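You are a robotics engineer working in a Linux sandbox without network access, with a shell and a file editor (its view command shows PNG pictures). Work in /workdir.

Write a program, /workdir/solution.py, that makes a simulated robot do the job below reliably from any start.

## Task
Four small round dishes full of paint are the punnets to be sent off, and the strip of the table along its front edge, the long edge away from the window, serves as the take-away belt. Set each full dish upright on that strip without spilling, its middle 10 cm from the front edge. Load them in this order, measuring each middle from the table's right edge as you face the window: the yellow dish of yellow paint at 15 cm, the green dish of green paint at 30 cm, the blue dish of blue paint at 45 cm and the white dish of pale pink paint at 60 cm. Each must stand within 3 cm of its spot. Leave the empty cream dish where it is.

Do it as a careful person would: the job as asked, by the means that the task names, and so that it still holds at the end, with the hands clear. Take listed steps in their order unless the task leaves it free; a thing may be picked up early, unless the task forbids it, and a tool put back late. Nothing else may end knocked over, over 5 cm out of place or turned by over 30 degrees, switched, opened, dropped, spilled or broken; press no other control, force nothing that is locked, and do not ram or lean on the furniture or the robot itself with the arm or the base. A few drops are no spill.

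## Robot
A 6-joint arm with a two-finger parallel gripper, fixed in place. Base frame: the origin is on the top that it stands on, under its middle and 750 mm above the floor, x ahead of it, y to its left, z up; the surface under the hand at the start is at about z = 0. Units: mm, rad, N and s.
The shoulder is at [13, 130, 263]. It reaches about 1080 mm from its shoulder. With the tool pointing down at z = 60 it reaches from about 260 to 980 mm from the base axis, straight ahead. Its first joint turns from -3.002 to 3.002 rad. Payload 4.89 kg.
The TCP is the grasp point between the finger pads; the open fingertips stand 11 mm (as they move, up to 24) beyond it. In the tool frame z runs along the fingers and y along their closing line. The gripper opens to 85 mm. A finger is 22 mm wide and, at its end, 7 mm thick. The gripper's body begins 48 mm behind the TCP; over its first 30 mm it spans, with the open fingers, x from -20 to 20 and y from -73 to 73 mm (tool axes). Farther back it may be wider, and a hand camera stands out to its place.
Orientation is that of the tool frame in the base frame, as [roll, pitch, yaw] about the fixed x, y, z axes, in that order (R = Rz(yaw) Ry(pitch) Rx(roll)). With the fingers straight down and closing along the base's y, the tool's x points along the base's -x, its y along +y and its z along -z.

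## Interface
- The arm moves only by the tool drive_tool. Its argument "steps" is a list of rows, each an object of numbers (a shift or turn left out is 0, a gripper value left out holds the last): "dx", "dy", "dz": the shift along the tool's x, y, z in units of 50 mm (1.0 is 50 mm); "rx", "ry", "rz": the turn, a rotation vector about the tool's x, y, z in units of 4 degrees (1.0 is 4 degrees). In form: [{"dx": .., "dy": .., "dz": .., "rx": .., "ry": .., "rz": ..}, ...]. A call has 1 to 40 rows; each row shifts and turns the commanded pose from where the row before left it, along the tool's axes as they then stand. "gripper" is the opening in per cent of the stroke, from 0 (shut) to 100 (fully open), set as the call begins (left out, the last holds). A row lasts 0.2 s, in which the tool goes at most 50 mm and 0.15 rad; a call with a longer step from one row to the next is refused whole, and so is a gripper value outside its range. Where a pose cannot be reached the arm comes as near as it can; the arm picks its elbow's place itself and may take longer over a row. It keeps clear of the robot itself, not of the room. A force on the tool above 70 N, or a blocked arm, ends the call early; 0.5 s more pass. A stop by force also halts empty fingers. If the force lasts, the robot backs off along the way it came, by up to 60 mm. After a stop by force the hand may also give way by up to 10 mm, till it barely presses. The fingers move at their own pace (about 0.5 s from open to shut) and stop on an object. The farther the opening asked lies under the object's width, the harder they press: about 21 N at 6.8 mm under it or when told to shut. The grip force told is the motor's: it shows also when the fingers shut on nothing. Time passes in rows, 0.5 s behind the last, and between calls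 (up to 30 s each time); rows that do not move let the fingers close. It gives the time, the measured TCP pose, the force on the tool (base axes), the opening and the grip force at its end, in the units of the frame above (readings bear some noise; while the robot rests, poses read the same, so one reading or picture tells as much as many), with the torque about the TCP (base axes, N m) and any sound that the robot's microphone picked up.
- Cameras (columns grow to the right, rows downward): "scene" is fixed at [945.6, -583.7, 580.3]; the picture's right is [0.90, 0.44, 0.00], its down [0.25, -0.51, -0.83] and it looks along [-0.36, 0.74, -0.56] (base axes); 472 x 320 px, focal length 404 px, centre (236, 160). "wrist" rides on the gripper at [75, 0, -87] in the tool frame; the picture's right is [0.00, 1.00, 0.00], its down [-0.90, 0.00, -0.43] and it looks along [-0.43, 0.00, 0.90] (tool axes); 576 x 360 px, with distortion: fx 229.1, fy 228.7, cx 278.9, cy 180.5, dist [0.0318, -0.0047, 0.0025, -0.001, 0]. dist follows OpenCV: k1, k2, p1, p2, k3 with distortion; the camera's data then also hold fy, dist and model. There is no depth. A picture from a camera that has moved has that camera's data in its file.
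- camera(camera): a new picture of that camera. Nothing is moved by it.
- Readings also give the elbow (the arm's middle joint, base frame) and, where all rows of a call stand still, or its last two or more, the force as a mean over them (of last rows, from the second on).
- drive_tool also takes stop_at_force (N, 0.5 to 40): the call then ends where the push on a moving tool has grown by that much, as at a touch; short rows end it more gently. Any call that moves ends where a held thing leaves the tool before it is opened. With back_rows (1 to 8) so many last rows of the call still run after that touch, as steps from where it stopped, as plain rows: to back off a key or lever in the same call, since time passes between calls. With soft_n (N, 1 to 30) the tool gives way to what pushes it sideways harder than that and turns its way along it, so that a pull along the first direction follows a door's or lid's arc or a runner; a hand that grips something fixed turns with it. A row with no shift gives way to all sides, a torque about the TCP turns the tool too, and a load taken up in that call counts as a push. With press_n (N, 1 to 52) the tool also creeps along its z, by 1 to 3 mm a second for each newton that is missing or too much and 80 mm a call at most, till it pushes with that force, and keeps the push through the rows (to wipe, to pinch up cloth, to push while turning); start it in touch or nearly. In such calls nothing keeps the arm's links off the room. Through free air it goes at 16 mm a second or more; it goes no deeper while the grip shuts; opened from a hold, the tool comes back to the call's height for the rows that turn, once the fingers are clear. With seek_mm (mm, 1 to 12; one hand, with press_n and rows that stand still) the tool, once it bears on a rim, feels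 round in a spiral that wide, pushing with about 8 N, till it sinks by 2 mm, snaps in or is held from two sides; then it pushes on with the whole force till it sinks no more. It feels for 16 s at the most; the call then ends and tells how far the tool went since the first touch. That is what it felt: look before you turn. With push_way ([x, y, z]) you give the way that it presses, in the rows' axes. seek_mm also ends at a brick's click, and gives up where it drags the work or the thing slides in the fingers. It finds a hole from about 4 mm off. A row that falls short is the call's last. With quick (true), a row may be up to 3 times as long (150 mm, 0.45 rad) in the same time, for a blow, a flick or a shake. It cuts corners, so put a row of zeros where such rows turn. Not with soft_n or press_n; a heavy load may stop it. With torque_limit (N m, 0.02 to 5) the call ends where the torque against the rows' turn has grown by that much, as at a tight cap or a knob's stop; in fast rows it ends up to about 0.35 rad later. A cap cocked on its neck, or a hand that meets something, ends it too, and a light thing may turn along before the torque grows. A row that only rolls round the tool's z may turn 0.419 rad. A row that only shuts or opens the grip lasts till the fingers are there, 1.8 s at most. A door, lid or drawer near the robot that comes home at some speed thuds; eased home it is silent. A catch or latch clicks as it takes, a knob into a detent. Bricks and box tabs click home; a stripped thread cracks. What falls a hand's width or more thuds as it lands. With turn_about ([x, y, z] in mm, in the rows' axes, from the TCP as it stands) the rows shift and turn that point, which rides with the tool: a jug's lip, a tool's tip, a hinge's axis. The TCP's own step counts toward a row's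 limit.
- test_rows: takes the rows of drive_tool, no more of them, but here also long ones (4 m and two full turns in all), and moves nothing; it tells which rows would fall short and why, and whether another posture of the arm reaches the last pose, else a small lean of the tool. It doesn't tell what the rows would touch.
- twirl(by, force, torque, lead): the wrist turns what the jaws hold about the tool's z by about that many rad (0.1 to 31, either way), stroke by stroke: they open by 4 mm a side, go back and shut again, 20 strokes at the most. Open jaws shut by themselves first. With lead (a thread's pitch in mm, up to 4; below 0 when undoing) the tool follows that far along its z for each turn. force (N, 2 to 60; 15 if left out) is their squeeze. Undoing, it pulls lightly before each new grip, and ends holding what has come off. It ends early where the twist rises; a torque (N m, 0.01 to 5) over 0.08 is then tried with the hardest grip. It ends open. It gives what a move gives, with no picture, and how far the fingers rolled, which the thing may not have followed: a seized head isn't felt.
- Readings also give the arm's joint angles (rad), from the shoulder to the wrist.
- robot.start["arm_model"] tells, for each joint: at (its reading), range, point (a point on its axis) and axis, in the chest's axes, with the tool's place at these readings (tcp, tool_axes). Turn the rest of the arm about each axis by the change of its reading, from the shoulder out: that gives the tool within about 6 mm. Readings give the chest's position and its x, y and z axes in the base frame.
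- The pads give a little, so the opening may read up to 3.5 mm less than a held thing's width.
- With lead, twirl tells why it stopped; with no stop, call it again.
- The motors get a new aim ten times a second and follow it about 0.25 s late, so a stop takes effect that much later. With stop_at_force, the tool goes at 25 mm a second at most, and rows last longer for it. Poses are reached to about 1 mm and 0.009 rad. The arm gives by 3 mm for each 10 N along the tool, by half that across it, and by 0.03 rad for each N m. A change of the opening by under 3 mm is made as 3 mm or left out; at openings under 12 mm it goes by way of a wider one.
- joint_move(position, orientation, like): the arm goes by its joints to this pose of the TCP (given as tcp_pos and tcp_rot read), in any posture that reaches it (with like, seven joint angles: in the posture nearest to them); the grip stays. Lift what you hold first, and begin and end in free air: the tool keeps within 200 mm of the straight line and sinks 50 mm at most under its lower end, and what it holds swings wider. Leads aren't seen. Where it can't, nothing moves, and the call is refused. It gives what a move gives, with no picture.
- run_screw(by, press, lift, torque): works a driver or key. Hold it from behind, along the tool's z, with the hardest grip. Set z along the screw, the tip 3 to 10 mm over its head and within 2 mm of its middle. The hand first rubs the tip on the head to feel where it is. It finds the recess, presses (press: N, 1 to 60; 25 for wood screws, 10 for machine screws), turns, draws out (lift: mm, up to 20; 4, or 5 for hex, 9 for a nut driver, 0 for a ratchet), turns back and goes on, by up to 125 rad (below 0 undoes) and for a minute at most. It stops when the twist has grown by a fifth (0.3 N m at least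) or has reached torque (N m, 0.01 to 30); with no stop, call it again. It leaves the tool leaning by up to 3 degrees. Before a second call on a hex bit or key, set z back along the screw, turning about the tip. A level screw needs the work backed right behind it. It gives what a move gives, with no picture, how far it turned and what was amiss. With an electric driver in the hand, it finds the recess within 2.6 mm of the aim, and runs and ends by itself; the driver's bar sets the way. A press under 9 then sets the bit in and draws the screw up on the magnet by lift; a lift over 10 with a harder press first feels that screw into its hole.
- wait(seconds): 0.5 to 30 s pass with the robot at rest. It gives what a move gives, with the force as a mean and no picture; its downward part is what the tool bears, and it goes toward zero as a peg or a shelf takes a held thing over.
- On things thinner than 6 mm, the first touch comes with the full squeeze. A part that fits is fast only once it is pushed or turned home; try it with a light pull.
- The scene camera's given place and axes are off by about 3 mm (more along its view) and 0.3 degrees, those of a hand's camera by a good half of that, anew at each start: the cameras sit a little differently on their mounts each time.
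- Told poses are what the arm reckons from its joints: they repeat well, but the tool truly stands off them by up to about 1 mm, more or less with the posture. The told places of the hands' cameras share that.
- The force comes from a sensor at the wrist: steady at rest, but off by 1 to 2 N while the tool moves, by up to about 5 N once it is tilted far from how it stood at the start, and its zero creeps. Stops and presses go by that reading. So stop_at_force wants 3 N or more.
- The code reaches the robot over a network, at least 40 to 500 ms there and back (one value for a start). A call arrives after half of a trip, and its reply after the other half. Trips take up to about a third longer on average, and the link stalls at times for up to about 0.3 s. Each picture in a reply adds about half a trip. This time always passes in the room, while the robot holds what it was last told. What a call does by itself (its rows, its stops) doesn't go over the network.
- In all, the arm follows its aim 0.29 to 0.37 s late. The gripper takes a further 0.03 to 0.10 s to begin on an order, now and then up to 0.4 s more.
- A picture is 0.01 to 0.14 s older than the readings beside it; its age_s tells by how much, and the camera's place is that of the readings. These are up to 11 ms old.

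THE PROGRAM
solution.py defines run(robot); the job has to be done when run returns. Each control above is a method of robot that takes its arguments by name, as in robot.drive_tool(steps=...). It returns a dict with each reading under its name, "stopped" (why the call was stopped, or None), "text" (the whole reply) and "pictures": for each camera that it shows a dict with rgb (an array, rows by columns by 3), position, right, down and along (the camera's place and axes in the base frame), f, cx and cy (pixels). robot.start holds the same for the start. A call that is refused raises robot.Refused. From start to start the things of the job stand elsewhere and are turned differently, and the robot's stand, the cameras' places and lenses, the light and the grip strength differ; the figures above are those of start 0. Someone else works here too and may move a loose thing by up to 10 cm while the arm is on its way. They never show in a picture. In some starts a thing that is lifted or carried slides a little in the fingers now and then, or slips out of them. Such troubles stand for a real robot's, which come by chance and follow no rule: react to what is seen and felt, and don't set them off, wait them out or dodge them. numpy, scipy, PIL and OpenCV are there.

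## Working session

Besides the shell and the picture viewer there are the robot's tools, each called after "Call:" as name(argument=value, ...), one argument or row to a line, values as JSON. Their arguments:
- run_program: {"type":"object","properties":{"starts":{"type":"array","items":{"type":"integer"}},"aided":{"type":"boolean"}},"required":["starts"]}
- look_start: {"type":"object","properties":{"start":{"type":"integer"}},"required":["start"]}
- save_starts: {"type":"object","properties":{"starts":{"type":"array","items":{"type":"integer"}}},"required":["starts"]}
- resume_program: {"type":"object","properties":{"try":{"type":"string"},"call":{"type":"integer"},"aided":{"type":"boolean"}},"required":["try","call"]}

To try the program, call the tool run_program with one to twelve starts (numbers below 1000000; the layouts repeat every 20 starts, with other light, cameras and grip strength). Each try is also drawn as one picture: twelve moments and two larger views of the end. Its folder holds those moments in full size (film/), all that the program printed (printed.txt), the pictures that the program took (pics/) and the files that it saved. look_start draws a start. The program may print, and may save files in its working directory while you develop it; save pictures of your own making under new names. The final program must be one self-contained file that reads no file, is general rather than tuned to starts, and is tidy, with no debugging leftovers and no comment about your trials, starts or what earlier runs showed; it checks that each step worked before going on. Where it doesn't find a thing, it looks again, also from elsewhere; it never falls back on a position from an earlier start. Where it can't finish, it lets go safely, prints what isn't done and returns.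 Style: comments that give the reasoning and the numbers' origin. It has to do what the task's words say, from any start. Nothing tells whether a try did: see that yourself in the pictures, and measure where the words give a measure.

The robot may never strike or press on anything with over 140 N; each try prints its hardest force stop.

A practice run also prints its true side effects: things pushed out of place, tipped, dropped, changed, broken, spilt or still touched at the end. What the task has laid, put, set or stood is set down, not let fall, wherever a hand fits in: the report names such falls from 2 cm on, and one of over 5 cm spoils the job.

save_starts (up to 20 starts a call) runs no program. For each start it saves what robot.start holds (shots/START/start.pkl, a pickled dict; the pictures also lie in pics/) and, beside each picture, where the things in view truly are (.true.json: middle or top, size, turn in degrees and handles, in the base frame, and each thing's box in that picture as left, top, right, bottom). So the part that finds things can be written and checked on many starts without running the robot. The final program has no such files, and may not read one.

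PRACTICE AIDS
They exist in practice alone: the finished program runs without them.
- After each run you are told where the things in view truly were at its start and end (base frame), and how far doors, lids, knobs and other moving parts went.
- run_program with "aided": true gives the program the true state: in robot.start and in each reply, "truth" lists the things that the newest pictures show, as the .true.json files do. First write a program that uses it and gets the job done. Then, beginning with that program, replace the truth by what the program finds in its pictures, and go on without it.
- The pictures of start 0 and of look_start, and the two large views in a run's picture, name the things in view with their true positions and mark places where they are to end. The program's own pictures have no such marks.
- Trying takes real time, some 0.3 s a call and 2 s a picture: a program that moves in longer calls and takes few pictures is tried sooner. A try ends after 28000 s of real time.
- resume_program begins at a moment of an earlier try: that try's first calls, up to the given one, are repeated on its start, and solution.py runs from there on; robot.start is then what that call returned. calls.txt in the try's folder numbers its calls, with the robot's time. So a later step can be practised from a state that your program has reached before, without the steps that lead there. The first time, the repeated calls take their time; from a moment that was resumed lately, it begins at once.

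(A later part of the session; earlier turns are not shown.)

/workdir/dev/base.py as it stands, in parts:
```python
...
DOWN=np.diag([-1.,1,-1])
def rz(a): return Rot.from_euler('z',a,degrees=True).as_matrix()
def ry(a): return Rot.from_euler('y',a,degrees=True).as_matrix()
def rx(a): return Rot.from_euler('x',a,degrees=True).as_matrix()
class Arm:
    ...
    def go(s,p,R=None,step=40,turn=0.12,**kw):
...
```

View /workdir/dev/a.png

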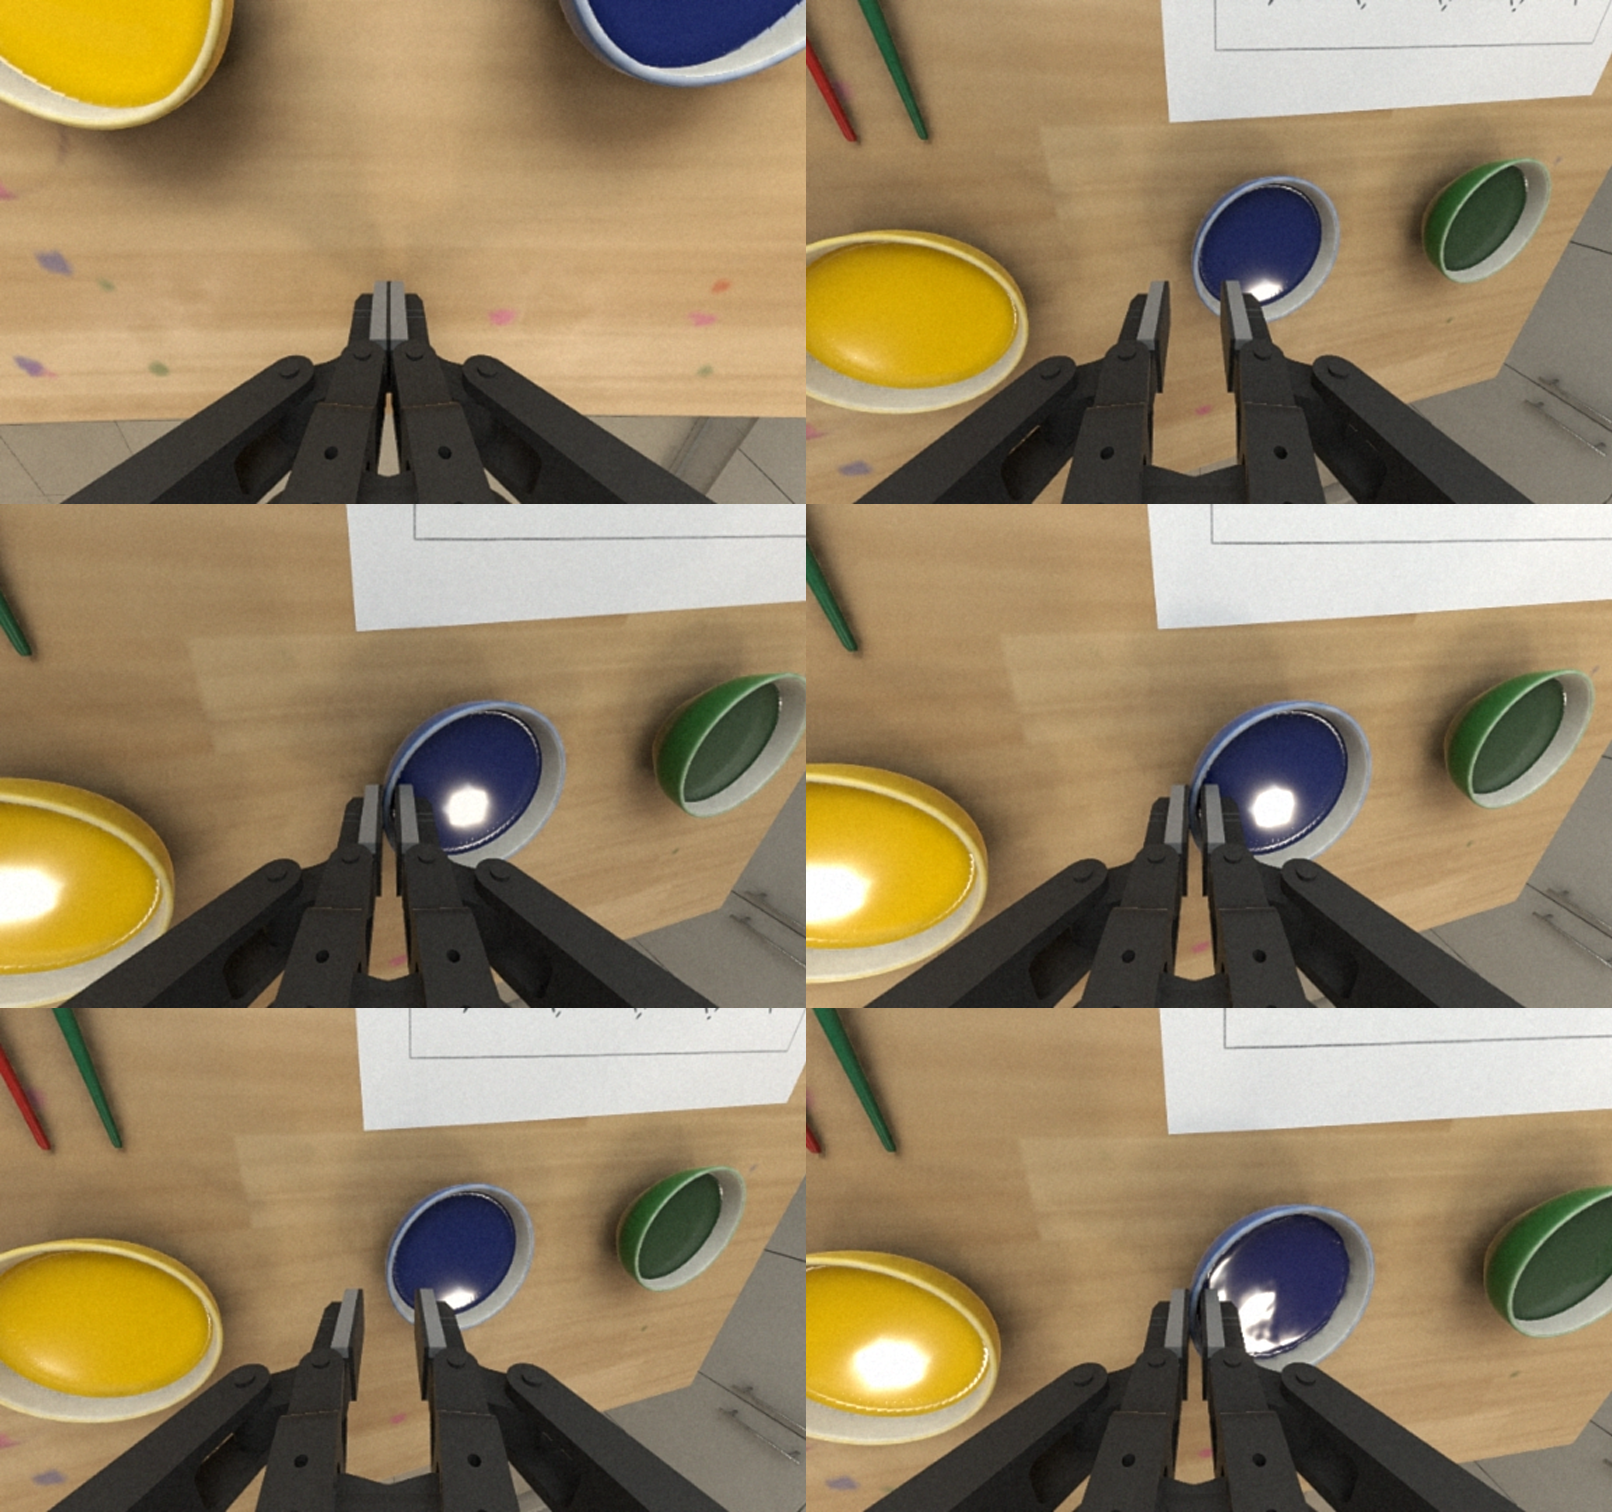

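```bash
cd /workdir; cat dev/base.py > solution.py; cat >> solution.py <<'E'
def things(r): return r['truth'] if isinstance(r['truth'],list) else r['truth']['things']
def dishes(r): return [t for t in things(r) if t['name']=='mixing dish' and t['centre'][1]<300]
def dish(r,near): return min(dishes(r),key=lambda t:np.hypot(t['centre'][0]-near[0],t['centre'][1]-near[1]))
def show(tag,t): print('   ',tag,{k:v for k,v in t.items() if k not in('name','box','size')})
def run(robot):
    a=Arm(robot)
    Z=[dict(dx=0)]
    def snap(tag):
        r=robot.camera(camera='wrist'); r['tag']=tag; r['read']={k:v for k,v in a.r.items() if k not in('truth','pictures')}
        pickle.dump(r,open(f'snap{a.n:02d}.pkl','wb')); a.n+=1; return r
    RS=rx(12)@rz(-90)@DOWN
    a.go([a.p[0],a.p[1],max(a.p[2],300)],gripper=25)
    a.go([680,-50,400],RS); r=snap('survey')
    ds=sorted(dishes(r),key=lambda t:-t['centre'][0])
    a.go([860,-50,300],ry(-15)@RS); snap('survey2')
    for t in ds:
        c=np.array(t['centre'][:2]); show('first',t)
        R=ry(-17.3)@rz(-90)@DOWN; z=R[:,2]
        def gp(c): return np.array([c[0]-37.9,c[1],22])-24*z
        a.go(gp(c)+[0,-50,90],R); r=snap('above'); t=dish(r,c); show('above',t); c=np.array(t['centre'][:2])
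        a.go(gp(c)-30*z,R); r=snap('hover'); t=dish(r,c); show('hover',t)
        if np.linalg.norm(c-t['centre'][:2])>2:
            c=np.array(t['centre'][:2]); a.go(gp(c)-30*z,R); r=snap('hover'); t=dish(r,c); show('hover',t)
        g=gp(c)
        a.go(g,step=5,stop_at_force=5)
        a.r=r=robot.drive_tool(steps=Z*4,gripper=0); print(r['tcp_pos'],r['wrist_force'],r['wrist_torque'],r['gripper_width'],r['finger_force'])
        a.go(g+[0,0,11],step=2); r=snap('held'); show('up',dish(r,c))
        a.go(g,step=2)
        r=robot.drive_tool(steps=Z*3,gripper=25)
        a.go(g-50*z,step=10)
E
```

```text
(no output)
```

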